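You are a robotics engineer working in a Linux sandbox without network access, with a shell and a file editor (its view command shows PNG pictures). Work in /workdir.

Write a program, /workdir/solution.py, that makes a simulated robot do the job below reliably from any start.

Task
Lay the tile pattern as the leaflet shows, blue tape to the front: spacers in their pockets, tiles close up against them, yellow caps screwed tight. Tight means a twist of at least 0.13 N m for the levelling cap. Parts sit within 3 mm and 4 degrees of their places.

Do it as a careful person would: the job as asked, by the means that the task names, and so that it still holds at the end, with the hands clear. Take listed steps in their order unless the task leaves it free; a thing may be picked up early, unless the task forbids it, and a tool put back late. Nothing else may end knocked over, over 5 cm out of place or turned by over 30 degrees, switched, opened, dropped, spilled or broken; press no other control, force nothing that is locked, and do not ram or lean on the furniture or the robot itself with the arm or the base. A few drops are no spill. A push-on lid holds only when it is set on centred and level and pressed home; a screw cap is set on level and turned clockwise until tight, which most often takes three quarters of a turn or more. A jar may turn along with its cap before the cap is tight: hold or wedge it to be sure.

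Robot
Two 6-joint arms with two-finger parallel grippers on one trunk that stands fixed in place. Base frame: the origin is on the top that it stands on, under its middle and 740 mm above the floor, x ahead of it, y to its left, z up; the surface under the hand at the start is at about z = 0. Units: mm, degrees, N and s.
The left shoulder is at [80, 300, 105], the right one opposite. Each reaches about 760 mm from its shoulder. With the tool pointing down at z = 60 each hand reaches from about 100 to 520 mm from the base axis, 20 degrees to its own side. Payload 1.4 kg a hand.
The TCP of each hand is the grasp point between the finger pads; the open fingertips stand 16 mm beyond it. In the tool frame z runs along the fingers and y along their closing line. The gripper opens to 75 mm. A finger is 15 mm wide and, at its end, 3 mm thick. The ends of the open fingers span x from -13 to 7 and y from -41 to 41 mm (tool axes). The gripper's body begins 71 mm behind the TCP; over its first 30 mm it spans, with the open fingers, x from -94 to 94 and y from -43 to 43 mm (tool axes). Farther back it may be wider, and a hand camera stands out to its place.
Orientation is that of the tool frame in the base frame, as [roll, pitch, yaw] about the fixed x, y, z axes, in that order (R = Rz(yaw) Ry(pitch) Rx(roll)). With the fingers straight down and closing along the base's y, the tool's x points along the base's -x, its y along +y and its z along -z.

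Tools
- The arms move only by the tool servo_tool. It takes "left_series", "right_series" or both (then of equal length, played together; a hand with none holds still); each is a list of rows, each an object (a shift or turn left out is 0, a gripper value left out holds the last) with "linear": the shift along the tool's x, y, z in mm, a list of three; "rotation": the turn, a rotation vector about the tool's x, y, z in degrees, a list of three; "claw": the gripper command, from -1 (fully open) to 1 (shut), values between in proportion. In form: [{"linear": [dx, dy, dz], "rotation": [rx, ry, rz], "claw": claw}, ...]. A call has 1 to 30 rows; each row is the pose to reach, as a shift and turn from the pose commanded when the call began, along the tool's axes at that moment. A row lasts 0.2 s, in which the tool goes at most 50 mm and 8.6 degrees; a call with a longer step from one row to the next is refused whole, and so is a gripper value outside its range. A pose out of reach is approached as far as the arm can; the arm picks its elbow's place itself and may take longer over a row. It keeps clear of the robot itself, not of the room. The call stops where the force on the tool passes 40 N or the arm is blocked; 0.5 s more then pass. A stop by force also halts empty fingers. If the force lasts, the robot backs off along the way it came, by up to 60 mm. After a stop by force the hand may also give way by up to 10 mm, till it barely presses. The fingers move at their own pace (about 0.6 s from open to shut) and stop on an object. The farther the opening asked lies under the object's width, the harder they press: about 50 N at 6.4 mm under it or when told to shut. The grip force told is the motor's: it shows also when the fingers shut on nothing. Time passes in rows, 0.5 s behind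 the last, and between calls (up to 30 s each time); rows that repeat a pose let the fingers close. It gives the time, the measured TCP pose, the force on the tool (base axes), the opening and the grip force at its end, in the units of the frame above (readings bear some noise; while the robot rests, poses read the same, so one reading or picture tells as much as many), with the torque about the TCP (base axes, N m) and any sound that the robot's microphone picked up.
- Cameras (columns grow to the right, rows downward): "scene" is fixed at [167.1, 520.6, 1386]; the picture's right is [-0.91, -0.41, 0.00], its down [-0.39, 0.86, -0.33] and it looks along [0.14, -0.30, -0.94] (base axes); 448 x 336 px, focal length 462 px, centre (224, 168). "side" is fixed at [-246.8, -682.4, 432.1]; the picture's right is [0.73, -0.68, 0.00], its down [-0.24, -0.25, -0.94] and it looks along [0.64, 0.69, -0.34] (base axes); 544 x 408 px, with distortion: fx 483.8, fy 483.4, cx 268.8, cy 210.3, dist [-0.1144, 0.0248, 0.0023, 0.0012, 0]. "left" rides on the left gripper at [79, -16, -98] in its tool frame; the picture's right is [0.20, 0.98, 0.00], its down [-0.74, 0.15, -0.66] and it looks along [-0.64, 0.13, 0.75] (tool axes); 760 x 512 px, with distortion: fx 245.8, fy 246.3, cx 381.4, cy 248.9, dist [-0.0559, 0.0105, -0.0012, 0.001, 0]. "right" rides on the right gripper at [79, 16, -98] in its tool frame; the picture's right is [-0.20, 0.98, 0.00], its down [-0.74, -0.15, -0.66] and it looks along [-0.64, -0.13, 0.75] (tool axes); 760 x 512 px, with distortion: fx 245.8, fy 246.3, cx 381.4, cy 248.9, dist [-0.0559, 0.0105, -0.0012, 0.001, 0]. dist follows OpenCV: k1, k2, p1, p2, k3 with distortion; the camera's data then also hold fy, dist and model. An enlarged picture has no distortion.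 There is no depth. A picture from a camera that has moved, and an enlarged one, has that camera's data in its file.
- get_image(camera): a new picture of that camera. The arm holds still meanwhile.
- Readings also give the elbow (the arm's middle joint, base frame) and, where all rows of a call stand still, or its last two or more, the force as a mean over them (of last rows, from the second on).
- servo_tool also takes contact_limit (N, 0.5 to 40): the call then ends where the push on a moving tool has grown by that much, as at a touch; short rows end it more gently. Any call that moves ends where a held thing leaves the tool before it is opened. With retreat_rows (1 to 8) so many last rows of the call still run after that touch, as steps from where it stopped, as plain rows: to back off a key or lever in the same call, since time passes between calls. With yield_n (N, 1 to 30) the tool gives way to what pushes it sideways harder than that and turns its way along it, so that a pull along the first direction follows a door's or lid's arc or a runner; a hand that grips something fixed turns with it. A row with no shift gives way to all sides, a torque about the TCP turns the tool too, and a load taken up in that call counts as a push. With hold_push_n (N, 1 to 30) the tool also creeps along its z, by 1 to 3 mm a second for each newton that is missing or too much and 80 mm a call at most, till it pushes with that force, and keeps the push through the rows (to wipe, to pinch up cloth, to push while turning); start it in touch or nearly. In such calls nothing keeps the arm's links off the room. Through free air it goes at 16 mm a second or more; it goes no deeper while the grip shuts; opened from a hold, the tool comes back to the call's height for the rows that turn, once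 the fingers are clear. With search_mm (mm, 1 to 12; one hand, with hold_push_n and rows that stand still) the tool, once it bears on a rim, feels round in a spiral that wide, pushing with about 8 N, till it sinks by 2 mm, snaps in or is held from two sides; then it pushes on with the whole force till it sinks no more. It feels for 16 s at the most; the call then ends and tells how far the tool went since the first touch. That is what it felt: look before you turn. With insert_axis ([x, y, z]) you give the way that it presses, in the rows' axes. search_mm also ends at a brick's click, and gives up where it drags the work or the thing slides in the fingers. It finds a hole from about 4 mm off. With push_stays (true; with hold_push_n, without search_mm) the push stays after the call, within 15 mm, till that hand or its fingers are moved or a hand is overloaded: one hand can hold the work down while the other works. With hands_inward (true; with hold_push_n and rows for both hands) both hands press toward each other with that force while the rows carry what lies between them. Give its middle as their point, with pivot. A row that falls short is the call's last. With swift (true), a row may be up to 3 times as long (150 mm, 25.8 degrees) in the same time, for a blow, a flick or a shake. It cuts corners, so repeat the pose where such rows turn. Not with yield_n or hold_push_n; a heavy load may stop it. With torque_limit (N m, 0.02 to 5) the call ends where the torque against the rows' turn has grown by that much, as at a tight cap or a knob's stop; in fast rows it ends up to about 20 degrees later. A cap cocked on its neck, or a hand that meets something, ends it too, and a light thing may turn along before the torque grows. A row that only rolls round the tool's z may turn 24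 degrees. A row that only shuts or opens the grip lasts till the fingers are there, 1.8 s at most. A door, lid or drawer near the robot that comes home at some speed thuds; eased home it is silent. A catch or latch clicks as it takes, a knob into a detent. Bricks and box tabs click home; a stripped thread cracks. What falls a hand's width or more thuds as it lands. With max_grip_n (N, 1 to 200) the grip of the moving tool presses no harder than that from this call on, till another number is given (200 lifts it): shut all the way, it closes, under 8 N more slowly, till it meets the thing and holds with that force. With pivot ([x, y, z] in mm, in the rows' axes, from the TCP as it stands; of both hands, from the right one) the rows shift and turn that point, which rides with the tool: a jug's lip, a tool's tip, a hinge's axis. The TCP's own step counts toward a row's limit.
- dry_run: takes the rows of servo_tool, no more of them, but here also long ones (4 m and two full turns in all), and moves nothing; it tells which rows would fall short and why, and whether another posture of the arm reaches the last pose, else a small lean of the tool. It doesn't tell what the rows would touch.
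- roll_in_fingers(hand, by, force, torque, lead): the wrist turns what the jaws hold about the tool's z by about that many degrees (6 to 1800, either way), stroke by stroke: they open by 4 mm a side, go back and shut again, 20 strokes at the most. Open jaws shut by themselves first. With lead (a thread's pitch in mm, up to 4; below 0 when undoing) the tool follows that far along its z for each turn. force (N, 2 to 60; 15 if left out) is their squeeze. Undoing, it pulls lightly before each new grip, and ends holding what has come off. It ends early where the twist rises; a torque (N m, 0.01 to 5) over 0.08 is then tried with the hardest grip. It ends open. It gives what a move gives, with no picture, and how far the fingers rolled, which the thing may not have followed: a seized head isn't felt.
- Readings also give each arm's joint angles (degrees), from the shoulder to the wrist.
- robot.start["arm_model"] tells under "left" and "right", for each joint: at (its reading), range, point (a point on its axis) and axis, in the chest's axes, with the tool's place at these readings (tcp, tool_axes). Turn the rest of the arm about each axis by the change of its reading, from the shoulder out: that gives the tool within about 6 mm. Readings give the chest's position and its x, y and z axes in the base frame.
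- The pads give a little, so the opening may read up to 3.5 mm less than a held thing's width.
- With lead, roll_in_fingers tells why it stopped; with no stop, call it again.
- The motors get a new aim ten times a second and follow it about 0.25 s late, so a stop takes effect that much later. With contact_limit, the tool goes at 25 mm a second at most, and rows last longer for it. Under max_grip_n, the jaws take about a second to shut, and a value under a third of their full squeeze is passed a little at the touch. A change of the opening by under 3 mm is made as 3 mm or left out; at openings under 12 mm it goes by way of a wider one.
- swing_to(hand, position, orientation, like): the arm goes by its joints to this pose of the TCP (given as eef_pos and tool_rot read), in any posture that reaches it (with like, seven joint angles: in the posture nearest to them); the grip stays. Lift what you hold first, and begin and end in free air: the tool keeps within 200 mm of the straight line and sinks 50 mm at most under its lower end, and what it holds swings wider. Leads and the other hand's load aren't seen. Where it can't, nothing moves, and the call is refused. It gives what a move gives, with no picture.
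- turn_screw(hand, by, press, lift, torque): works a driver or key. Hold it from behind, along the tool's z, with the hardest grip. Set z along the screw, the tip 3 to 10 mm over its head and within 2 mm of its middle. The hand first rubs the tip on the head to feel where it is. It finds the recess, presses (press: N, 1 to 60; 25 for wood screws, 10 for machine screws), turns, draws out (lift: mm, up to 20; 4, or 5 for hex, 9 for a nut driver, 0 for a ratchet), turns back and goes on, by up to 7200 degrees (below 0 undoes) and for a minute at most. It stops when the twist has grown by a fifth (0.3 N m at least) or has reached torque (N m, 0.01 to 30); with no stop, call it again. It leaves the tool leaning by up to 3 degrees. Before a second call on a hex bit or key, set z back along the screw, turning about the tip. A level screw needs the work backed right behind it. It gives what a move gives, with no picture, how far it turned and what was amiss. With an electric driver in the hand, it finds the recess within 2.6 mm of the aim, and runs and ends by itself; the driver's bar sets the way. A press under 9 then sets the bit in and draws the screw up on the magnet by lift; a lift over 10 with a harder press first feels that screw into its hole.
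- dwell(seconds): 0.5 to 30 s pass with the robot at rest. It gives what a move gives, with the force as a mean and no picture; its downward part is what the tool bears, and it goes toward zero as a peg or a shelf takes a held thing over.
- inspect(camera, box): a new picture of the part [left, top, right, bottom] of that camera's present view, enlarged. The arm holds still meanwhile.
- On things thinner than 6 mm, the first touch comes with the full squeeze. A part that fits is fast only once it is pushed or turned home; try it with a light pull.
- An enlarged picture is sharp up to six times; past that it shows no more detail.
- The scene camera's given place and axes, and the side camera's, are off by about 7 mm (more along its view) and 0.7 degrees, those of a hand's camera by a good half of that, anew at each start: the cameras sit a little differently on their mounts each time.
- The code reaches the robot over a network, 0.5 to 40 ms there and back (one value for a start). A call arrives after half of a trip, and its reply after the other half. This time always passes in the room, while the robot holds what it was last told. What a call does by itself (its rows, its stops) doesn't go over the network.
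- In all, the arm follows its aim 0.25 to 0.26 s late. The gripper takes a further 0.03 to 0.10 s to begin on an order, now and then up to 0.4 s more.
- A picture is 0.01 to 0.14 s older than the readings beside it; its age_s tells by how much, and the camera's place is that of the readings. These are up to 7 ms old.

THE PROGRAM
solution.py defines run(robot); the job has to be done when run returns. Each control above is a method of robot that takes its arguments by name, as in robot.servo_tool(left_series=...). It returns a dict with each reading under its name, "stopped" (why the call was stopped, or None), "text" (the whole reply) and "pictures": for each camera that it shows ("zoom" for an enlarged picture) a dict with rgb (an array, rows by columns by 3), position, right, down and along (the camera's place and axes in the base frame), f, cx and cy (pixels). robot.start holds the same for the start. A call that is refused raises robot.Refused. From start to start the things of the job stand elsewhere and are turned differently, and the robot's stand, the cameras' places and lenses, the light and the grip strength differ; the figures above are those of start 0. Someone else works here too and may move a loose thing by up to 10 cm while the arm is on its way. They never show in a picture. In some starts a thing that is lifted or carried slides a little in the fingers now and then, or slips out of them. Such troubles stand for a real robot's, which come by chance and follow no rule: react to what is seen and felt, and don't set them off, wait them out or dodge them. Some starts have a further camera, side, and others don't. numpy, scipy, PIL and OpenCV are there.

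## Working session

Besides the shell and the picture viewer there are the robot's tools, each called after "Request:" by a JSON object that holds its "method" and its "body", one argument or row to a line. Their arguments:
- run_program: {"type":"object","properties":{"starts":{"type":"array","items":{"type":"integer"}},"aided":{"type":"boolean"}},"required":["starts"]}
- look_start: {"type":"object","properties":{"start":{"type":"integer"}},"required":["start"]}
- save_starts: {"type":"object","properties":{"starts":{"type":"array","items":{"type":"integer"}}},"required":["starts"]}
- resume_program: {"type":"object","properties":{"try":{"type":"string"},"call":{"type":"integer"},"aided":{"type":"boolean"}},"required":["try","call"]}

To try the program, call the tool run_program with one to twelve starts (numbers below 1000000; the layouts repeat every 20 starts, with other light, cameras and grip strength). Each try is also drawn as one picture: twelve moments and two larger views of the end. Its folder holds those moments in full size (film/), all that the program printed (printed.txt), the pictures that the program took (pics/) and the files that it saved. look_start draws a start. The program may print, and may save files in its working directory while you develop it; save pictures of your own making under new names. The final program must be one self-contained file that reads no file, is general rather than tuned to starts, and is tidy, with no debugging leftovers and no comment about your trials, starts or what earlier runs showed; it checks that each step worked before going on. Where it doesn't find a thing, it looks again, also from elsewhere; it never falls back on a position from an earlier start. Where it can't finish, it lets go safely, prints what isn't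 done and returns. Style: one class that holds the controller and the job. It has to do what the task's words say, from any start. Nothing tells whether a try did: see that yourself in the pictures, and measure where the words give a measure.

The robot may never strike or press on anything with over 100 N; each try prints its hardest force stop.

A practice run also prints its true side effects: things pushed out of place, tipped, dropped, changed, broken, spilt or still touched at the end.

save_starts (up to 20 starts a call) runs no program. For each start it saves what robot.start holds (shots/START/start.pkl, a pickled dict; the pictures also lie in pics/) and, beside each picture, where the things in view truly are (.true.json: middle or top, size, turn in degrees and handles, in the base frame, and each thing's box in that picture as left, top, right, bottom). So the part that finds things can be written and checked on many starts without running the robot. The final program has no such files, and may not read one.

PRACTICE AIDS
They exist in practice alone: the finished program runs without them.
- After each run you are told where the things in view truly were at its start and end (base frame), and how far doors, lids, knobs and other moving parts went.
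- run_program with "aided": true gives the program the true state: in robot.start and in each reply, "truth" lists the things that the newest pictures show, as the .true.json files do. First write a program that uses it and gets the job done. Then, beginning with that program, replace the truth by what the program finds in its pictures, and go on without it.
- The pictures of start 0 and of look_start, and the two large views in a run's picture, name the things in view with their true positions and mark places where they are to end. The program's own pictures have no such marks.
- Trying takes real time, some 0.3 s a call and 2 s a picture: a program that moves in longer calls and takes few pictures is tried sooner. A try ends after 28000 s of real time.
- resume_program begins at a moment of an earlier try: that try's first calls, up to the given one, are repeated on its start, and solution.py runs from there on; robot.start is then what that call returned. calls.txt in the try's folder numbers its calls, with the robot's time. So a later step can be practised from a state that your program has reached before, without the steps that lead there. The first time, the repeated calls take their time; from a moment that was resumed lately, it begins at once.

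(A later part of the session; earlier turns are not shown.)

```bash
cd /workdir && cat src/a_head.py src/b_shapes.py
```

```text
"""Lays the tile pattern of the leaflet: spacers, three rows of tiles, levelling caps.

Each part is found by fitting its edges to the hand cameras' pictures. The arms are first calibrated
on the backer board; every grip and every placement is then steered by pictures taken close by.
Units are mm and degrees. Poses are 4 x 4 matrices; a part's origin is the middle of its underside,
the board's is the middle of its face, with x along the tape and the tape on the side of -y.
"""
import itertools
from types import SimpleNamespace as Record

import cv2
import numpy as np
from numpy.linalg import inv, norm
from scipy.linalg import eigh
from scipy.ndimage import gaussian_filter1d
from scipy.optimize import least_squares, linear_sum_assignment
from scipy.spatial import ConvexHull
from scipy.spatial.transform import Rotation

HANDS = ("left", "right")
SIDE = {"left": 1, "right": -1}
DOWN = np.diag([-1.0, 1.0, -1.0, 1.0])

# The kit.
PATTERN = {"middle": ("green", "cream", "red"), "back": ("green", "red", "cream"), "front": ("red", "green", "cream")}
ROW_AT = {"middle": 0, "back": 54, "front": -54}
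COLUMN_AT = (-104, 0, 104)
POCKETS = [(u, v) for u in (-52, 52) for v in (-27, 27)]
POCKET_DEPTH = 4
BOARD_THICKNESS = 12
RACK_HEIGHT = 6
HEIGHT = {"spacer": 40, "tile": 9, "cap": 24}
CAP_SEAT = 10.1
CAP_PITCH = 2.5
CAP_TWIST = 0.165
STOCK = {"spacer": 4, "cap": 4, "green": 3, "red": 3, "cream": 3}

# Grips: the width between the fingers, the tips' height over the part's underside, the openings before and after,
# the headings that the hand may have, and how many turns of the part look alike.
GRIP = {"spacer": Record(width=8, tips=22, wide=34, loose=24, headings=np.arange(0, 360, 15), alike=4),
        "tile": Record(width=50, tips=1.5, wide=75, loose=56, headings=np.array([0, 180]), alike=2),
        "cap": Record(width=25.5, tips=10.5, wide=52, loose=38, headings=np.arange(0, 360, 15), alike=24)}
LEANS = np.array([0, 4, 8, 12, 16, 20])
# A fallen part is gripped across its waist: how far up its axis that is, and how far the tips reach past the axis.
WAIST = {"spacer": Record(height=26, depth=4), "cap": Record(height=20, depth=8)}

# The arms.
JOINTS = [0, 1, 3, 4, 5, 6]
FRICTION = np.array([0.15, 0.43, 0.25, 0.28, 0.28, 0.25])
BACKLASH = np.array([0.13, 0.05, 0.02, 0.02, 0.05, 0.04])
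SWERVE = np.array([0.3, 0, 0, 0, 0.5, 0.5])
MID_POSTURE = np.array([0, 25, 80, 75, 90, 0])
MODEL_SPREAD = np.r_[[3] * 6, [1] * 6, [1.5] * 3, 3, 3, 3, 0.5, 0.5, 0.1, 1, 1, 1, 0.4, 0.4, 0.4]
FULL_OPENING = 75
FINGERTIP = 16
# A finger's cross-sections in the tool's frame: z, the x of its far edge, its thickness.
FINGER = np.array([(-75, -70, 29), (-52, -62, 29), (-10, -28, 7.2), (16, -5, 2.7)])
# The postures from which an arm looks at the board: turn, lean, roll, height, distance before the middle.
POSTURES = [(0, 8, 0, 125, 0), (50, 5, 8, 125, 0), (20, 3, 0, 70, 50), (100, 15, -6, 90, 30), (55, 22, -8, 70, 20),
            (5, 25, 8, 110, 0), (-45, 5, -8, 80, 30), (-95, 10, 5, 100, 20)]


# Poses

def twist(vectors):
    """Poses from rows of a shift and a rotation vector."""
    vectors = np.asarray(vectors, float)
    flat = vectors.reshape(-1, 6)
    poses = np.tile(np.eye(4), (len(flat), 1, 1))
    poses[:, :3, :3] = Rotation.from_rotvec(flat[:, 3:], degrees=True).as_matrix()
    poses[:, :3, 3] = flat[:, :3]
    return poses.reshape(vectors.shape[:-1] + (4, 4))


def untwist(poses):
    return np.concatenate([poses[..., :3, 3], Rotation.from_matrix(poses[..., :3, :3]).as_rotvec(degrees=True)], -1)


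def frame(x=0.0, y=0.0, z=0.0, yaw=0.0):
    return twist([x, y, z, 0, 0, yaw])


def pitched(angles):
    return twist(np.multiply.outer(angles, np.eye(6)[4]))


def yawed(angles):
    return twist(np.multiply.outer(angles, np.eye(6)[5]))


def apply(pose, points):
    return np.asarray(points, float) @ pose[:3, :3].T + pose[:3, 3]


def bearing(vector):
    return np.degrees(np.arctan2(vector[..., 1], vector[..., 0]))


def yaw_of(pose):
    return bearing(pose[..., :3, 0])


def tilt_of(pose):
    return np.degrees(np.arccos(np.clip(pose[..., 2, 2], -1, 1)))


def wrap(angle, period=360):
    return (angle + period / 2) % period - period / 2


def levelled(pose, z=None, yaw=None):
    return frame(*pose[:2, 3], pose[2, 3] if z is None else z, yaw_of(pose) if yaw is None else yaw)


def between(first, second, count):
    """Poses on the straight way from first to second, without the first."""
    return first @ twist(np.linspace(0, 1, count + 1)[1:, None] * untwist(inv(first) @ second))


def grid(*axes):
    return np.stack(np.meshgrid(*axes, indexing="ij"), -1).reshape(-1, len(axes)).astype(float)


def span(half, step):
    return np.arange(-(half // step), half // step + 1) * step


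# Shapes: straight edges, the flanks of round bodies, and convex solids that hide what lies behind them

def solid(*rings, grow=-0.15):
    planes = np.unique(np.round(ConvexHull(np.concatenate(rings)).equations, 4), axis=0)
    planes[:, 3] -= grow
    return planes


def rectangle(a, b, z, x=0.0, y=0.0):
    return np.array([[x - a, y - b, z], [x + a, y - b, z], [x + a, y + b, z], [x - a, y + b, z]], float)


def octagon(a, b, cut, z):
    half = np.array([[-a + cut, -b], [a - cut, -b], [a, -b + cut], [a, b - cut]])
    return np.c_[np.r_[half, -half], np.full(8, z)]


def circle(radius, z, count=24):
    angles = np.arange(count) * 2 * np.pi / count
    return np.c_[radius * np.cos(angles), radius * np.sin(angles), np.full(count, z)]


def lines(starts, ends, weight=1.0, sign=0):
    """Edges; sign is 1 if the picture is brighter to their left, -1 if darker, 0 if that is unknown."""
    return [np.r_[a, b, weight, sign] for a, b in zip(starts, ends)]


def loop(ring, weight=1.0, sign=0):
    return lines(ring, np.roll(ring, -1, 0), weight, sign)


def shape(edges, solids, flanks=()):
    cloud = [np.linspace(edge[:3], edge[3:6], int(norm(edge[3:6] - edge[:3]) / 7) + 1, endpoint=False) for edge in edges]
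    return Record(edges=np.array(edges), solids=solids, flanks=flanks, cloud=np.concatenate(cloud))


def board_shape():
    a, b = 168, 115
    edges = loop(rectangle(a, b, 0), sign=1) + loop(rectangle(a, b, -BOARD_THICKNESS), 0.3)
    edges += loop(rectangle(50, 6, 0.2, y=-107), sign=-1)
    solids = [solid(rectangle(a, b, -POCKET_DEPTH - 0.1), rectangle(a, b, -BOARD_THICKNESS))]
    for x in (-161, 161):
        top, foot = rectangle(5, 90, 9.2, x), rectangle(5, 90, 0, x)
        edges += loop(top) + loop(foot, 0.7) + lines(top, foot)
        solids.append(solid(top, foot))
    for x, y in POCKETS:
        edges += loop(rectangle(12.5, 12.5, 0, x, y), sign=-1) + loop(rectangle(12.5, 12.5, -POCKET_DEPTH, x, y), 0.7)
    for low, high in ((-a, -64.5), (-39.5, 39.5), (64.5, a)):
        solids.append(solid(*[rectangle((high - low) / 2, b, z, x=(low + high) / 2) for z in (0, -BOARD_THICKNESS)]))
    for low, high in ((-b, -39.5), (-14.5, 14.5), (39.5, b)):
        solids.append(solid(*[rectangle(a, (high - low) / 2, z, y=(low + high) / 2) for z in (0, -BOARD_THICKNESS)]))
    return shape(edges, solids)


def spacer_shape():
    top, foot = rectangle(12, 12, 3.9), rectangle(12, 12, 2.1)
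    edges = loop(top) + loop(foot, 0.4) + loop(circle(2.75, 40, 12), 0.7)
    solids = [solid(top, foot), solid(circle(3.95, 3.9, 12), circle(3.95, 36.1, 12), circle(2.75, 40, 12))]
    for yaw in (0, 90):
        root, shoulder, crest = (apply(frame(yaw=yaw), rectangle(12, w, z)) for w, z in ((1.6, 3.9), (1.6, 10.7), (0.45, 12.45)))
        edges += loop(root, 0.6) + loop(shoulder, 0.6) + loop(crest, 0.6) + lines(root, shoulder)
        solids.append(solid(root, shoulder, crest))
    return shape(edges, solids, [(3.95, 12.5, 3.95, 36.1), (3.95, 36.1, 2.75, 40)])


def cap_shape():
    flange, waist, top = circle(19, 0), circle(12.55, 8), circle(12.55, 24)
    edges = loop(flange) + loop(waist, 0.5) + loop(top) + loop(circle(4.45, 24, 16))
    return shape(edges, [solid(flange, circle(19, 1), waist), solid(waist, top)], [(19, 1, 12.55, 8), (12.8, 8, 12.8, 23)])


def tile_shape():
    foot, glaze, brow = (octagon(50, 25, 3.5, z) for z in (1.2, 4.8, 7.7))
    top = octagon(49.05, 24.05, 3.5, 9)
    return shape(loop(foot) + loop(glaze, 0.7) + loop(brow, 0.7) + loop(top, 0.7), [solid(foot, brow, top)])


def finger_shape(opening):
    """The dark outline of the two fingertips, in the tool's frame."""
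    edges = []
    for side in (-1, 1):
        rim = np.array([[7, 7, -9.6], [6.6, 3.6, 11], [6.5, 2.65, 15.7], [5.5, 0.35, 16], [-4.8, 0.35, 16],
                        [-7.8, 0.35, 13], [-12.6, 0.3, 7.4], [-17.5, 0.3, 1.7]])
        rim[:, 1] = side * (rim[:, 1] + opening / 2)
        edges += lines(rim[:-1], rim[1:], sign=-side)
    return shape(edges, [])


def gripper_solids(opening):
    solids = [solid(rectangle(45, 70, -55, -37), rectangle(45, 70, -200, -37), grow=1)]
    for side in (-1, 1):
        rings = [rectangle((7 - far) / 2, thick / 2, z, (7 + far) / 2, side * (opening + thick) / 2) for z, far, thick in FINGER]
        solids += [solid(a, b, grow=1) for a, b in zip(rings, rings[1:])]
    return solids


def in_the_way(hands, opening, points, margin):
    """For each pose of the hand, whether one of the points is this near to the gripper or between its fingers."""
    x, y, z = ((points - hands[:, None, :3, 3]) @ hands[:, :3, :3]).transpose(2, 0, 1)
    far, thick = (np.interp(z, FINGER[:, 0], column) for column in FINGER.T[1:])
    fingers = (z < FINGERTIP + margin) & (far - margin < x) & (x < 7 + margin) & (np.abs(y) < opening / 2 + thick + margin)
    return (fingers | (z < margin - 71) & (np.abs(x) < 100) & (np.abs(y) < 75)).any(1)


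def grips_on(kind, shifts=(0,)):
    """The hand's poses in a part's frame, by heading and lean; the leans repeat for each shift from the middle."""
    grip = GRIP[kind]
    leaning = np.concatenate([frame(x=shift - 6, z=grip.tips) @ pitched(-LEANS) for shift in shifts])
    return yawed(grip.headings)[:, None] @ leaning @ DOWN @ frame(x=-7, z=-FINGERTIP)


def grips_across(kind, leans):
    """The hand's poses about the waist of a part that has fallen toward x, by heading and lean toward x."""
    return pitched(leans) @ yawed([[0], [180]]) @ DOWN @ frame(z=WAIST[kind].depth - FINGERTIP)


SHAPES = {"board": board_shape(), "spacer": spacer_shape(), "cap": cap_shape(), "tile": tile_shape()}


def posed(solids, pose):
    back = inv(pose)
    return [planes @ back for planes in solids]


def flank_edges(body, eye):
    """The lines along which the eye sees the round parts of a body end."""
    edges = []
    for r0, z0, r1, z1 in body.flanks:
        cosine = (r0 + (r1 - r0) * (eye[2] - z0) / (z1 - z0)) / max(norm(eye[:2]), 1e-6)
        if abs(cosine) < 1:
            angles = np.arctan2(eye[1], eye[0]) + np.array([-1, 1]) * np.arccos(cosine)
            rays = np.c_[np.cos(angles), np.sin(angles), [0, 0]]
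            edges += lines(r0 * rays + [0, 0, z0], r1 * rays + [0, 0, z1])
    return np.array(edges).reshape(-1, 8)


def hidden(eye, points, solids):
    result = np.zeros(len(points), bool)
    for planes in solids:
        start = planes[:, :3] @ eye + planes[:, 3]
        end = points @ planes[:, :3].T + planes[:, 3]
        with np.errstate(divide="ignore", invalid="ignore"):
            crossing = start / (start - end)
        enters = np.where((start > 0) & (end <= 0), crossing, 0).max(1)
        leaves = np.where((start <= 0) & (end > 0), crossing, 1).min(1)
        result |= (enters < leaves) & ~((start > 0) & (end > 0)).any(1)
    return result
```

```bash
cd /workdir && cat src/h_work.py src/z_run.py
```

```text
    # Taking and setting down

    def take(self, part, route):
        """Grips a part after a close look at it."""
        arm, kind = route.arm, part.kind
        self.travel(arm, frame(z=HEIGHT[kind] - GRIP[kind].tips + 22) @ part.pose @ route.grip, opening=route.opening)
        view = self.look_closely(arm, kind, part.pose, margin=16)
        if not self.sight_part([view], part, *((9, 4) if tilt_of(part.pose) > 5 else (14, 1))):
            self.forget(part)
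            raise RuntimeError(f"the {kind} is not where it was")
        self.confirm_colour(view, part)
        self.aim(arm, part.pose @ route.grip, 2)
        self.set_fingers(arm, 0, max_grip_n=200)
        if not self.holds(arm, part):
            self.forget(part)
            raise RuntimeError(f"the fingers missed the {kind}")
        in_hand = inv(self.hand(arm)) @ part.pose
        part.in_hand = frame(y=-apply(in_hand, [0, 0, GRIP[kind].tips])[1]) @ in_hand
        arm.held, arm.taken_at = part, Record(hand=self.hand(arm), pose=self.hand(arm) @ part.in_hand)

    def holds(self, arm, part):
        return -5 < self.opening(arm) - GRIP[part.kind].width < 3

    def sight_both(self, arm, place):
        """Sees the held part and the board; gives the hand's pose that has the part at the place."""
        part = arm.held
        if not self.holds(arm, part):
            raise RuntimeError(f"the {part.kind} has slipped out of the fingers")
        part.pose = self.hand(arm) @ part.in_hand
        views = [self.look(arm), self.look_closely(arm, part.kind, part.pose, self.board @ place)]
        self.sight_board(views)
        self.sight_held(arm, views[1:])
        return self.board @ place @ inv(part.in_hand)

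    def lower(self, arm, place, top, bottom, allowed):
        """Taps the held part down from top to bottom over a place, till the hand gets within allowed of the bottom."""
        part, bias = arm.held, np.zeros(2)
        for attempt in range(12):
            goal = self.sight_both(arm, place) if attempt % 3 == 2 else self.board @ place @ inv(part.in_hand)
            self.move(arm, frame(*bias, top) @ goal, frame(*bias, top) @ goal, frame(*bias, bottom) @ goal, step=5)
            landed = (self.hand(arm) @ part.in_hand - self.board @ place)[:3, 3]
            if landed[2] < bottom + allowed:
                return
            bias = np.clip(bias - 0.5 * landed[:2], -3, 3)
            self.move(arm, frame(z=top - landed[2]) @ levelled(self.hand(arm) @ part.in_hand) @ inv(part.in_hand))
        raise RuntimeError(f"the {part.kind} does not go down")

    def set_down(self, arm, place, rise):
        """Lowers the held part from that height into a place on the board and lets go once it is down."""
        part = arm.held
        self.travel(arm, frame(z=rise + 5) @ self.board @ place @ inv(part.in_hand))
        self.aim(arm, frame(z=rise) @ self.sight_both(arm, place), 1.6)
        if rise > 20:
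            self.lower(arm, place, rise, rise - 11, 4.5)
            rise = min(rise - 11, 13)
        self.lower(arm, place, rise, -4, 6.4)
        self.let_go(arm)
        self.check(arm, part, place[2, 3])

    def let_go(self, arm):
        """Opens the fingers and lifts them clear."""
        part, kind = arm.held, arm.held.kind
        part.pose = self.hand(arm) @ part.in_hand
        self.set_fingers(arm, GRIP[kind].loose)
        arm.held = part.in_hand = None
        self.lift(arm, HEIGHT[kind] - GRIP[kind].tips + 22)

    def lift(self, arm, height):
        self.move(arm, frame(z=height) @ true_chain(arm, arm.goal[None])[0][0])

    def check(self, arm, part, level):
        """Measures where a part lies on the board, at about this level; looks again from higher up if need be."""
        for reach, tilt in ((6, 3), (14, 6)):
            views = [self.look(arm), self.look_closely(arm, part.kind, part.pose, margin=reach + 2)]
            self.sight_board(views, part)
            if part.kind == "tile" and self.sight_part(views[1:], part, reach, 0.15, level) or self.sight_part(views[1:], part, reach, tilt):
                return
            self.lift(arm, 20)
        if not part.slot:
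            self.forget(part)
        raise RuntimeError(f"the {part.kind} is not where it was set down")

    def offset(self, part, place):
        """A part's shift from a place, its turn from it and its tilt."""
        pose = inv(self.board @ place) @ part.pose
        return pose[:3, 3], wrap(yaw_of(pose), 360 / GRIP[part.kind].alike) * (part.kind != "cap"), tilt_of(pose)

    def sits(self, part, place, slack=0):
        shift, turn, tilt = self.offset(part, place)
        return norm(shift[:2]) < 2.4 + slack and shift[2] < 2.2 and abs(turn) < 3.2 + slack and tilt < 3.5 + slack

    # Pushing and screwing home

    def push_home(self, slot):
        """Pushes a tile of an outer row against its spacers with the shut fingers."""
        part, side, lag = slot.part, np.sign(slot.home[1, 3]), 1.8 if slot.home[0, 3] else 3.5
        for _ in range(6):
            shift, turn, _ = self.offset(part, slot.home)
            gap, slope = side * shift[1], side * np.radians(turn)
            if gap + 45 * slope * -np.sign(slot.home[0, 3] or -slope) < 0.7 and gap < 1.1 and abs(turn) < 2:
                return
            along = np.clip(1040 * slope / max(gap, 0.5), -34, 34)
            way = gap + slope * along + lag
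            touch = self.board @ slot.home @ frame(shift[0] + along + np.clip(along, -5, 5), side * (28.6 + gap + slope * along), 1)
            start, near, end = (touch @ frame(y=side * y) for y in (5, 0.5, -way))
            costs = {hand: np.maximum(self.efforts(arm, part, start, 8, 0), self.efforts(arm, part, end, 0, 0)) + 20 * (arm is not self.active)
                     for hand, arm in self.arms.items()}
            hand = min(costs, key=lambda name: costs[name].min())
            if costs[hand].min() == np.inf:
                raise RuntimeError("the tile can't be pushed")
            arm, grip = self.arms[hand], grips_on("tile")[np.unravel_index(costs[hand].argmin(), costs[hand].shape)]
            above = frame(z=26) @ start @ grip
            if arm is not self.active or norm(untwist(inv(above) @ self.hand(arm)) / [1, 1, 1, 0.3, 0.3, 0.3]) > 90:
                self.travel(arm, above, opening=0)
                self.check(arm, part, 0)
                continue
            self.move(arm, above, opening=0)
            self.aim(arm, start @ grip, 1.6)
            self.move(arm, near @ grip, end @ grip, end @ grip, step=2.5)
            self.move(arm, end @ frame(y=4 * side) @ grip, above)
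            part.pose = self.board @ slot.home @ frame(shift[0], side * gap / 3, 0, yaw_of(inv(self.board @ slot.home) @ part.pose) - turn)
            self.check(arm, part, 0)
            lag = min(lag + 0.8, 4)

    def turn_cap(self, stroke, axis, turns, **options):
        """Takes the hand about a cap's axis through these clockwise turns, along the thread; gives the torque on it."""
        poses = [axis @ frame(z=-CAP_PITCH * turn / 360, yaw=-turn) @ stroke.grip for turn in turns]
        self.follow(stroke.arm, self.joints_for(stroke.arm, poses, None, 4), **options)
        return self.reply[stroke.arm.name + "_ft_torque"][2]

    def screw_down(self, slot):
        """Spins a cap down in long strokes with a light grip, then tightens it degree by degree with a firm one."""
        cap, stroke = slot.part, self.stroke_for(slot)
        arm, heights, drags, stopped = stroke.arm, [np.inf], [], False
        self.travel(arm, frame(z=30) @ self.board @ levelled(inv(self.board) @ cap.pose, yaw=0) @ stroke.grip, opening=GRIP["cap"].loose)
        self.check(arm, cap, None)
        for _ in range(40):
            axis, height = self.board @ levelled(inv(self.board) @ cap.pose, yaw=0), self.offset(cap, slot.home)[0][2]
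            if norm(self.miss(arm, axis @ stroke.grip)[:3]) > 2.2:
                self.aim(arm, axis @ stroke.grip, 2)
            if height < 2 and (stopped or height > heights[-1] - 0.4):
                turned = self.tighten(stroke, axis, max(np.median(drags), 0.03))
                if turned < stroke.sweep:
                    break
            elif len(heights) > 5 and height > heights[-5] - 0.8:
                if height > CAP_SEAT - 1.5:
                    cap.slot = slot.part = None
                raise RuntimeError("the cap does not run down")
            else:
                turned, stopped = self.spin(stroke, axis)
            heights.append(height)
            self.set_fingers(arm, GRIP["cap"].loose)
            back = np.r_[np.arange(turned - 10, 0, -20), 0, 0, 0]
            sunk = frame(z=-min(CAP_PITCH * turned / 360, height))
            drags.append(-self.turn_cap(stroke, sunk @ axis, back, swift=True))
            cap.pose = sunk @ cap.pose
            if not self.sight_part([self.look_closely(arm, "cap", cap.pose)], cap, 5, 2):
                raise RuntimeError("the cap is not seen on its spacer")
        else:
            raise RuntimeError("the cap does not get tight")
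        self.set_fingers(arm, GRIP["cap"].loose)
        self.lift(arm, 30)
        self.check(arm, cap, None)

    def spin(self, stroke, axis):
        """One stroke with a grip that slips before it does harm; gives how far it went and whether the twist stopped it."""
        self.set_fingers(stroke.arm, 0, max_grip_n=10)
        turns = np.r_[2, 6, 12, 20, np.linspace(32, stroke.sweep, max(stroke.sweep - 10, 0) // 13)]
        try:
            self.turn_cap(stroke, frame(z=-1) @ axis, turns, swift=True, torque_limit=0.15)
        except RuntimeError as stop:
            if "torque" not in str(stop):
                raise
            heading = bearing((axis @ stroke.grip)[:3, 1]) - bearing(self.hand(stroke.arm)[:3, 1])
            return wrap(heading - 90) + 90, True
        return stroke.sweep, False

    def tighten(self, stroke, axis, drag):
        """Turns on till the twist, less the wrist's own drag, is enough; gives how far that was."""
        self.set_fingers(stroke.arm, 0, max_grip_n=40)
        turned, twist_felt = 0, 0
        while twist_felt < CAP_TWIST and turned < stroke.sweep:
            turned += 1.2 if twist_felt > 0.04 or turned < 5 else 3
            twist_felt = self.turn_cap(stroke, frame(z=-1) @ axis, [turned] * 4) - drag
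            if twist_felt > CAP_TWIST - 0.02:
                twist_felt = np.mean([self.turn_cap(stroke, frame(z=-1) @ axis, [turned]) for _ in range(4)]) - drag
        return turned

    # The job

    def bring(self, part, slot, route):
        """Carries a part along a route, and sees that it sits at its slot's place, if it has one."""
        self.failed_routes.append(route)
        self.take(part, route)
        self.set_down(route.arm, route.place, route.rise)
        if slot:
            if not self.sits(part, slot.place, 3 * (slot.place != slot.home).any()):
                raise RuntimeError(f"the {part.kind} does not sit in its place")
            part.slot, slot.part = slot, part
        self.failed_routes = []

    def stand_up(self, part, route):
        """Turns a fallen part upright in the air and lets it go just over a resting place, where it is then looked for."""
        self.failed_routes.append(route)
        self.take(part, route)
        self.travel(route.arm, route.release)
        self.let_go(route.arm)
        self.forget(part)

    def finish(self, slot):
        """Pushes or screws a part home, and sees that it sits there."""
        if slot.kind == "cap":
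            self.screw_down(slot)
        elif slot.kind == "tile" and slot.home[1, 3]:
            self.push_home(slot)
        if not self.sits(slot.part, slot.home):
            raise RuntimeError(f"the {slot.kind} is not home")
        shift, turn, _ = self.offset(slot.part, slot.home)
        slot.part.pose = self.board @ slot.home @ frame(*shift[:2] / 2, 0, turn / 2)
        slot.done = True

    def put_back(self, arm):
        """Sets the held part down where it was taken."""
        part, taken = arm.held, arm.taken_at
        self.travel(arm, frame(z=14) @ taken.hand)
        self.move(arm, taken.hand, taken.hand, step=5)
        self.let_go(arm)
        part.pose = taken.pose

    def recover(self):
        """Frees both hands after a setback."""
        for arm in self.arms.values():
            part = arm.held
            if part and self.holds(arm, part):
                self.put_back(arm)
            elif part:
                part.pose, part.in_hand, arm.held = self.hand(arm) @ part.in_hand, None, None
                self.forget(part)
            elif arm is self.active and 3 < self.opening(arm) < 70:
                self.set_fingers(arm, min(self.opening(arm) + 10, FULL_OPENING))

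    def persist(self, action, *arguments):
        """Does an action; after a setback, frees the hands and takes it up again."""
        for attempt in range(8):
            try:
                if attempt:
                    self.recover()
                return action(*arguments)
            except (RuntimeError, self.robot.Refused) as setback:
                reason = setback
                self.setback(setback)
        raise RuntimeError(reason)

    def setback(self, setback):
        pass

    def advance(self, step):
        """Does the next thing that one of the leaflet's steps needs."""
        unfinished = [slot for slot in step if slot.part and not slot.done]
        if unfinished:
            return self.finish(unfinished[0])
        self.take_stock(step)
        for part in filter(has_fallen, self.parts):
            route = self.righting(part)
            if route.cost < np.inf:
                return self.stand_up(part, route)
        return self.bring(*self.next_move(step))

    def do_step(self, step):
        for _ in range(6 * len(step)):
            self.persist(self.advance, step)
            if all(slot.done for slot in step):
                return
        raise RuntimeError(f"the {step[0].kind}s don't get to their places")

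    def prepare(self):
        """Calibrates both arms and finds the board and the parts."""
        for arm in self.arms.values():
            self.park(arm)
        if self.board is None:
            self.find_board()
        for arm in self.arms.values():
            if not is_calibrated(arm):
                self.calibrate_arm(arm)
            for x, y in ((130, 260), (130, 410), (30, 410), (-70, 410), (-70, 260), (30, 260)):
                self.survey(self.board[:2, 3] + [x, y * SIDE[arm.name]])

    def withdraw(self):
        self.recover()
        for arm in sorted(self.arms.values(), key=lambda arm: arm is not self.active):
            self.park(arm)

    def work(self):
        """Does the job, and tells what is left undone."""
        try:
            self.persist(self.prepare)
            for step in self.steps:
                self.do_step(step)
        except (RuntimeError, LookupError) as reason:
            print("Gave up:", reason)
        try:
            self.persist(self.withdraw)
        except RuntimeError as reason:
            print("The hands may not be clear:", reason)
        left = [f"{slot.sort} at {slot.home[:2, 3]}" for step in self.steps for slot in step if not slot.done]
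        print("Not done: " + ", ".join(left) if left else "All parts are home and the caps are tight.")


def run(robot):
    TileSetter(robot).work()
```

```bash
cd /workdir && cat src/c_vision.py
```

```text
# Fitting shapes to pictures

def camera_pose(picture):
    pose = np.eye(4)
    pose[:3, :3] = Rotation.from_matrix(np.c_[picture["right"], picture["down"], picture["along"]]).as_matrix()
    pose[:3, 3] = picture["position"]
    return pose


def make_view(picture, pose, solids=()):
    """A picture with the pose of its camera and the solids (in the camera's frame) that block part of it."""
    image = cv2.GaussianBlur(np.asarray(picture["rgb"], np.float32), (0, 0), 0.6)
    return Record(image=image, pose=pose, solids=list(solids), maps={}, size=np.array(image.shape[1::-1]),
                  focal=np.array([picture["f"], picture.get("fy", picture["f"])], float),
                  centre=np.array([picture["cx"], picture["cy"]], float), dist=picture.get("dist"))


def project(view, points):
    """Pixels of points that are given in the camera's frame."""
    depth = np.maximum(points[..., 2], 1e-3)
    x, y = points[..., 0] / depth, points[..., 1] / depth
    if view.dist is not None:
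        k1, k2, p1, p2 = (float(k) for k in view.dist[:4])
        r2 = np.minimum(x * x + y * y, 6)
        gain = 1 + k1 * r2 + k2 * r2 * r2
        x, y = x * gain + 2 * p1 * x * y + p2 * (r2 + 2 * x * x), y * gain + p1 * (r2 + 2 * y * y) + 2 * p2 * x * y
    return np.stack([x, y], -1) * view.focal.astype(points.dtype) + view.centre.astype(points.dtype)


def in_sight(view, points, blockers=()):
    """Which of these points the picture shows."""
    local = apply(inv(view.pose), points)
    pixels = project(view, local)
    seen = (local[:, 2] > 20) & (norm(local[:, :2], axis=1) < 2.3 * local[:, 2])
    seen &= (pixels > 3).all(1) & (pixels < view.size - 3).all(1)
    seen[seen] = ~hidden(np.zeros(3), local[seen], view.solids) & ~hidden(view.pose[:3, 3], points[seen], blockers)
    return seen


def outline(view, pieces, pose, spacing=4, blockers=()):
    """Visible points on the edges of a body made of (shape, pose in the body) pieces."""
    to_camera = inv(view.pose) @ pose
    eye = inv(to_camera)[:3, 3]
    edges, solids = [], []
    for body, place in pieces:
        own = np.r_[body.edges, flank_edges(body, apply(inv(place), eye))]
        edges.append(np.c_[apply(place, own[:, :3]), apply(place, own[:, 3:6]), own[:, 6:]])
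        solids += posed(body.solids, place)
    edges = np.concatenate(edges)
    starts, steps = edges[:, :3], edges[:, 3:6] - edges[:, :3]
    lengths = norm(project(view, apply(to_camera, starts + steps)) - project(view, apply(to_camera, starts)), axis=1)
    counts = np.clip(np.round(lengths / spacing), 1, 60).astype(int)
    index = np.repeat(np.arange(len(edges)), counts)
    along = (np.arange(len(index)) - np.repeat(np.cumsum(counts) - counts, counts) + 0.5) / counts[index]
    points = starts[index] + along[:, None] * steps[index]
    seen = in_sight(view, apply(pose, points), blockers)
    seen[seen] = ~hidden(eye, points[seen], solids)
    index = index[seen]
    weights = edges[index, 6] * np.minimum(lengths[index] / spacing, 1)
    return Record(points=points[seen], ways=steps[index] / norm(steps[index], axis=1)[:, None], weights=weights,
                  signs=edges[index, 7], index=index)


def edge_map(view, blur):
    """Strength and direction of the picture's edges, as vectors of twice their angle."""
    if not view.maps:
        smooth = cv2.GaussianBlur(view.image, (0, 0), 0.7)
        gx, gy = cv2.Sobel(smooth, -1, 1, 0) / 8, cv2.Sobel(smooth, -1, 0, 1) / 8
        xx, yy, xy = (gx * gx).sum(2), (gy * gy).sum(2), (gx * gy).sum(2)
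        view.maps[0] = np.dstack([xx - yy, 2 * xy]) / (xx + yy + 40)[..., None]
    if blur not in view.maps:
        view.maps[blur] = cv2.GaussianBlur(view.maps[0], (0, 0), blur)
    return view.maps[blur]


def agreement(view, marks, poses, blur):
    """How well an outline lies along the picture's edges at each of these poses."""
    field = edge_map(view, round(max(blur, 0.5), 1))
    points, ahead = marks.points.astype(np.float32), (marks.points + 0.5 * marks.ways).astype(np.float32)
    scores = []
    for first in range(0, len(poses), 2000):
        local = (inv(view.pose) @ poses[first:first + 2000]).astype(np.float32)
        turn, shift = local[:, :3, :3].transpose(0, 2, 1), local[:, None, :3, 3]
        pixels = project(view, points @ turn + shift)
        way = project(view, ahead @ turn + shift) - pixels
        dx, dy = way[..., 0], way[..., 1]
        found = cv2.remap(field, pixels - 0.5, None, cv2.INTER_LINEAR)
        match = ((dy * dy - dx * dx) * found[..., 0] - 2 * dx * dy * found[..., 1]) / (dx * dx + dy * dy + 1e-9)
        scores.append(match @ marks.weights / marks.weights.sum())
    return np.concatenate(scores)


def crossings(view, pixels, ways, reach, signs):
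    """Offsets and strengths of the picture's edges on short lines across the outline."""
    across = np.c_[ways[:, 1], -ways[:, 0]]
    step, ticks = np.maximum(reach / 16, 0.4), np.arange(-20, 21)
    spots = pixels[:, None, None] + (step[:, None] * ticks)[:, :, None, None] * across[:, None, None]
    spots = (spots + np.array([-1.3, 0, 1.3])[:, None] * ways[:, None, None] - 0.5).astype(np.float32)
    colours = cv2.remap(view.image, spots.reshape(len(pixels), -1, 2), None, cv2.INTER_LINEAR, borderMode=cv2.BORDER_REPLICATE)
    colours = colours.reshape(len(pixels), len(ticks), 3, 3).mean(2)
    slope = gaussian_filter1d(colours, 1.2, axis=1, order=1, mode="nearest") / np.minimum(step, 1)[:, None, None]
    steep = norm(slope, axis=2) * (signs[:, None] * slope.sum(2) >= 0)
    before, here, after = steep[:, :-2], steep[:, 1:-1], steep[:, 2:]
    peak = (here > before) & (here >= after)
    fraction = np.where(peak, 0.5 * (before - after) / np.minimum(before - 2 * here + after, -1e-6), 0)
    return (ticks[1:-1] + fraction) * step[:, None], np.where(peak, here * here / (here * here + 36), 0)


def refine(views, pieces, guess, spread, reaches, offset=np.zeros(6), blockers=(), spacing=4):
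    """Moves a body from guess (known within spread) onto the edges that lie within each reach in turn."""
    prior = np.diag(1 / np.square(np.array(spread, float)))
    for reach in reaches:
        pose, nudged = guess @ twist(offset), guess @ twist(offset + 0.01 * np.eye(6))
        columns = []
        for view in views:
            marks, to_camera = outline(view, pieces, pose, spacing, blockers), inv(view.pose)
            if len(marks.points) < 6:
                continue
            local = apply(to_camera @ pose, marks.points)
            pixels = project(view, local)
            ways = project(view, apply(to_camera @ pose, marks.points + 0.1 * marks.ways)) - pixels
            ways /= norm(ways, axis=1)[:, None] + 1e-12
            moves = np.stack([project(view, apply(to_camera @ other, marks.points)) - pixels for other in nudged], -1)
            slopes = (moves[:, 0] * ways[:, 1:] - moves[:, 1] * ways[:, :1]) / 0.01
            window = np.maximum(reach * view.focal[0] / local[:, 2], 2.0)
            columns.append((slopes, ways, window, marks.weights, *crossings(view, pixels, ways, window, marks.signs)))
        if not columns:
            return None
        slopes, ways, window, weights, places, strengths = (np.concatenate(column) for column in zip(*columns))
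        change, rows = np.zeros(6), np.arange(len(slopes))
        for shrink in (0.6, 0.45, 0.33, 0.25):
            width = np.maximum(window * shrink, 0.6)
            votes = strengths * np.exp(-0.5 * ((places - (slopes @ change)[:, None]) / width[:, None]) ** 2)
            best = votes.argmax(1)
            support = votes[rows, best] * weights
            trust = support / (2 * width) ** 2
            information = slopes.T @ (slopes * trust[:, None]) + prior
            change = np.linalg.solve(information, slopes.T @ (trust * places[rows, best]) - prior @ offset)
        offset = offset + change
    quality, seen = support.sum() / weights.sum(), weights.sum()
    weakest = eigh(ways.T * support @ ways, ways.T * weights @ ways + np.eye(2), eigvals_only=True)[0]
    return Record(pose=guess @ twist(offset), offset=offset, doubt=np.sqrt(np.diag(inv(information))), seen=seen, quality=quality,
                  weakest=weakest, merit=quality * seen ** 0.3 * np.exp(-0.02 * np.square(offset / spread).sum()))


def locate(views, pieces, guess, offsets, grain, spread, blockers=(), tries=4, finest=0.5):
    """The best fit that begins at one of these offsets from guess, which lie about grain apart."""
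    view = views[0]
    scale = view.focal[0] / norm(guess[:3, 3] - view.pose[:3, 3])
    marks = outline(view, pieces, guess, max(6, 2 * scale), blockers)
    if len(marks.points) < 10:
        return None
    poses = guess @ twist(offsets)
    reaches = np.geomspace(max(1.5 * grain, finest), finest, 4)
    starts, tried = [np.zeros(6)], []
    for i in np.argsort(-agreement(view, marks, poses, 0.5 * grain * scale))[:400]:
        points = apply(poses[i], marks.points)
        if len(tried) < tries and all(norm(points - other, axis=1).max() > 2.5 * grain for other in tried):
            tried.append(points)
            starts.append(offsets[i])
    return best_of(refine(views, pieces, guess, spread, reaches, start, blockers) for start in starts)


def best_of(fits):
    return max(filter(None, fits), key=lambda fit: fit.merit, default=None)


def alone(kind):
    return [(SHAPES[kind], np.eye(4))]


def attitudes(kind):
    """Turns that cover the ways in which a dropped part may lie."""
    step, most, rolls = {"spacer": (20, 120, span(34, 22.5) + 11), "cap": (18, 110, [0]), "tile": (12, 48, span(12, 6))}[kind]
    turns = []
    for tilt in np.arange(0, most + 1, step):
        ways = np.linspace(0, 2 * np.pi, int(360 * np.sin(np.radians(tilt)) / step) + 1, endpoint=False)
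        turns += [twist([0, 0, 0, tilt * np.cos(way), tilt * np.sin(way), 0]) @ frame(yaw=roll) for way in ways for roll in rolls]
    return turns


def locate_fallen(view, kind, guess):
    """The pose of a part in any attitude whose middle is near the line of sight through that of the guess, or None."""
    middle = frame(z=0.4 * HEIGHT[kind])
    pieces, centre = [(SHAPES[kind], inv(middle))], guess @ middle
    ray = centre[:3, 3] - view.pose[:3, 3]
    scale, across = view.focal[0] / norm(ray), np.linalg.svd(ray[None])[2][1:]
    steps = grid(span(18, 2), span(18, 2), [0, 14])
    shifts = twist(np.c_[steps[:, :2] @ across + steps[:, 2:] * ray / ray[2], 0 * steps])
    starts = []
    for turn in attitudes(kind):
        marks = outline(view, pieces, centre @ turn, 3 * scale)
        if len(marks.points) > 10 and (kind == "cap" or (centre @ turn)[:3, 2] @ ray < 0.5 * norm(ray)):
            scores = agreement(view, marks, shifts @ centre @ turn, scale) * marks.weights.sum() ** 0.3
            starts.append((scores.max(), shifts[scores.argmax()] @ centre @ turn))
    spread = [10, 10, 10, 15, 15, 0.01 if kind == "cap" else 15]
    starts = [start for _, start in sorted(starts, key=lambda start: -start[0])[:24]]
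    fits = [refine([view], pieces, start, spread, (3.5, 2.5, 1.7, 1.1, 0.7), spacing=8) for start in starts]
    fit = max((fit for fit in fits if fit and tilt_of(fit.pose) < 120), key=lambda fit: fit.merit * fit.weakest, default=None)
    fit = fit and refine([view], pieces, fit.pose, spread, (1.5, 1, 0.7, 0.5))
    if not fit:
        return None
    pose = fit.pose @ inv(middle)
    whole = in_sight(view, apply(pose, SHAPES[kind].cloud)).mean() > 0.9
    likely = kind != "tile" or tile_likeness(view, pose) > -0.08 and tilt_of(pose) < 50
    if whole and likely and fit.weakest > 0.4 and fit.seen > 150:
        return pose if tilt_of(pose) > 5 else levelled(pose)
    return None


def colours_at(view, points, layers=None):
    """The picture's colours at these points, or the values of three other layers of its size."""
    pixels = project(view, apply(inv(view.pose), points)).astype(np.float32).reshape(-1, points.shape[-2], 2) - 0.5
    return cv2.remap(view.image if layers is None else layers, pixels, None, cv2.INTER_LINEAR).reshape(points.shape)


def board_by_its_tape(view, level):
    """Fits the board to each blue strip that lies at about this height."""
    xs, ys = np.arange(50, 750, 2.0), np.arange(-500, 500, 2.0)
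    plan = colours_at(view, grid(xs, ys, [level]).reshape(len(xs), len(ys), 3))
    blueness = (plan[..., 2] - plan[..., 0]) / (plan.sum(2) + 60)
    count, labels, stats, _ = cv2.connectedComponentsWithStats((blueness > 0.12).astype(np.uint8))
    strips = sorted(range(1, count), key=lambda i: abs(np.log(4 * stats[i, cv2.CC_STAT_AREA] / 1200)))
    fits = []
    for strip in strips[:4]:
        rows, columns = np.nonzero(labels == strip)
        points = np.c_[xs[rows], ys[columns]]
        middle = points.mean(0)
        along = bearing(np.linalg.svd(points - middle, full_matrices=False)[2][0])
        for yaw in (along, along + 180):
            guess = frame(*middle, level, yaw) @ frame(y=107)
            offsets = grid(span(30, 5), span(15, 5), [0], [0], [0], span(9, 1.5))
            fits.append(locate([view], alone("board"), guess, offsets, 5, [30, 30, 5, 0.5, 0.5, 10], tries=2, finest=3))
    return best_of(fits)


def polish(views, pieces, fit, guess, spread, blockers=()):
    """Tries the neighbouring fits too, since edges that run close together are easily taken for one another."""
    offset, merit = fit.offset, 0
    for change in np.r_[np.zeros((1, 6)), np.eye(6)[:5], -np.eye(6)[:5]] * np.minimum(1.5, 1.5 * np.array(spread)):
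        other = refine(views, pieces, guess, spread, (0.9, 0.6, 0.4), offset + change, blockers, 8)
        if other and other.merit > 1.08 * merit:
            offset, merit = other.offset, other.merit
    return refine(views, pieces, guess, spread, (0.5, 0.4), offset, blockers) or fit


def standing_out(view, poses, gap):
    """How much tiles at these poses differ from their ground, on the side where they differ least."""
    rims = []
    for grow in (-gap, gap):
        long_sides, short_sides = grid([-1, 1], np.linspace(-38, 38, 6)), grid([-1, 1], np.linspace(-14, 14, 6))
        rims.append(np.c_[np.r_[long_sides[:, ::-1] * [1, 25 + grow], short_sides * [50 + grow, 1]], np.full(24, 8)])
    points = np.concatenate(rims) @ poses[:, :3, :3].transpose(0, 2, 1) + poses[:, None, :3, 3]
    seen = in_sight(view, points.reshape(-1, 3)).reshape(-1, 2, 4, 6).all(1)
    inner, outer = colours_at(view, points).reshape(-1, 2, 4, 6, 3).swapaxes(0, 1)
    contrast = np.where(seen, norm(inner - outer, axis=3) / (norm(inner + outer, axis=3) + 60), np.inf)
    return np.where(seen.sum(2) > 2, np.sort(contrast)[..., 2], 0).min(1)


def unevenness(view, pose):
    """How much the colour changes along a tile's face."""
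    face = apply(pose, grid(span(42, 3), span(18, 6), [9]))
    seen, colours = in_sight(view, face).reshape(-1, 7), colours_at(view, face).reshape(-1, 7, 3)
    steps = norm(colours[2:] - colours[:-2], axis=2) / (norm(colours[2:] + colours[:-2], axis=2) + 60)
    return np.percentile(np.r_[steps[seen[2:] & seen[:-2]], 0], 90)


def glaze_hues(view, pose):
    """How much redder than green a tile looks at its greenest and at its reddest."""
    face = apply(pose, grid(span(42, 7), span(18, 6), [9]))
    face = face[in_sight(view, face)]
    colours = colours_at(view, face) if len(face) > 20 else np.zeros((1, 3))
    return np.percentile((colours[:, 0] - colours[:, 1]) / (colours.sum(1) + 30), [15, 85])


def tile_likeness(view, pose):
    """What speaks for a tile at this pose, or against it, apart from its edges."""
    greenest, reddest = glaze_hues(view, pose)
    may_glare = greenest < -0.08 or reddest > 0.14
    return 1.5 * min(standing_out(view, pose[None], 4)[0], 0.12) - (1 if may_glare else 2) * unevenness(view, pose) - 0.075


def peaks(points, scores, apart, count):
    """The indices of the best points that lie apart from each other."""
    chosen, scores = [], scores.copy()
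    while len(chosen) < count and len(scores) and scores.max() > 0:
        chosen.append(scores.argmax())
        scores[norm(points - points[chosen[-1]], axis=1) < apart] = 0
    return chosen


def likely_places(view, level, middle, reach):
    """Kinds and rough poses of what may be parts that stand at about this height, within reach of the middle."""
    xs = span(reach, 3)
    points = grid(xs, xs, [level + 12]) + [*middle, 0]
    seen = in_sight(view, points) & (norm(points - view.pose[:3, 3], axis=1) < 340)
    if seen.sum() < 100:
        return []
    plan = points.reshape(len(xs), len(xs), 3)
    red, green, blue = colours_at(view, plan).transpose(2, 0, 1)
    yellow = cv2.blur(((green - 2.2 * blue > 0.08 * red) & (green > 0.55 * red)).astype(np.float32), (11, 11)) - 0.3
    edges = edge_map(view, 0.5)
    layers = cv2.GaussianBlur(np.dstack([edges, norm(edges, axis=2)]), (0, 0), 1.5)
    dense = cv2.blur(colours_at(view, plan, layers), (8, 8))
    colouring = np.ptp([red, green, blue], axis=0) / (np.max([red, green, blue], axis=0) + 20)
    grey_corners = (dense[..., 2] - norm(dense[..., :2], axis=2)) * cv2.blur(np.clip(1.2 - 3 * colouring, 0.05, 1), (8, 8))
    places = [("cap", frame(*points[i, :2], level)) for i in peaks(points, yellow.ravel() * seen, 30, 8)]
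    places += [("spacer", frame(*points[i, :2], level)) for i in peaks(points, grey_corners.ravel() * seen, 25, 8)]

    face = np.array(loop(rectangle(49.5, 24.5, 8)))
    steps, shares = face[:, 3:6] - face[:, :3], (np.arange(8)[:, None, None] + 0.5) / 8
    marks = Record(points=(face[:, :3] + shares * steps).reshape(-1, 3), weights=np.ones(32),
                   ways=np.tile(steps / norm(steps, axis=1)[:, None], (8, 1)))
    middles = points[seen & (np.indices(red.shape) % 2 == 0).all(0).ravel()] - [0, 0, 12 - RACK_HEIGHT]
    poses = twist(np.c_[np.repeat(middles, 24, 0), np.tile(grid([0], [0], np.arange(0, 180, 7.5)), (len(middles), 1))])
    scores = agreement(view, marks, poses, 3.5)
    best = np.argsort(-scores)[:3000]
    scores = scores[best] + 0.8 * np.minimum(standing_out(view, poses[best], 8), 0.12)
    return places + [("tile", pose) for pose in poses[best[peaks(poses[best, :2, 3], scores - 0.1, 25, 12)]]]


def seen_part(view, kind, pose, sure, clarity, stray=False):
    return Record(kind=kind, pose=pose, sure=sure, clarity=clarity, stray=stray, hues=glaze_hues(view, pose), sides=[],
                  slot=None, in_hand=None)


def parts_in(view, level):
    """What a picture shows of parts, the clearest first; the doubtful ones are marked."""
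    found = []
    for kind, guess in likely_places(view, level, view.pose[:2, 3], 270):
        turns = {"tile": span(6, 3), "spacer": span(44, 8), "cap": [0]}[kind]
        offsets = grid(span(12, 2), span(12, 2), span(8, 8), [0], [0], turns)
        fit = locate([view], alone(kind), guess, offsets, 2, [12, 12, 8, 1.5, 1.5, 0.01 if kind == "cap" else 45], tries=2, finest=1)
        if not fit or fit.seen < 15:
            continue
        likeness = fit.quality + (tile_likeness(view, fit.pose) if kind == "tile" else 0)
        if likeness > (0.38 if kind == "tile" else 0.45):
            sure = likeness > 0.5 and in_sight(view, apply(fit.pose, SHAPES[kind].cloud)).mean() > 0.8
            found.append(seen_part(view, kind, fit.pose, sure, likeness * fit.seen ** 0.3))
    return sorted(found, key=lambda part: (not part.sure, -part.clarity))


def sort_of(part):
    if part.kind != "tile":
        return part.kind
    return "green" if part.hues[0] < -0.07 else "red" if part.hues[1] > 0.11 else "cream"


def add_hues(part, hues):
    """Glare only ever hides a glaze's colour, so the strongest hues of all looks count."""
    part.hues = np.array([min(part.hues[0], hues[0]), max(part.hues[1], hues[1])])


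def same_spot(first, second):
    return first.kind == second.kind and norm(first.pose[:2, 3] - second.pose[:2, 3]) < (46 if first.kind == "tile" else 20)


def lies_at(part, kind, pose):
    """Whether a thing of this kind at this pose is that part, rather than one that lies on it or beside it."""
    aligned = kind != "tile" or abs(wrap(yaw_of(pose) - yaw_of(part.pose), 180)) < 10
    return part.kind == kind and aligned and norm(pose[:2, 3] - part.pose[:2, 3]) < 18


def has_fallen(part):
    return part.kind in WAIST and tilt_of(part.pose) > 20
```

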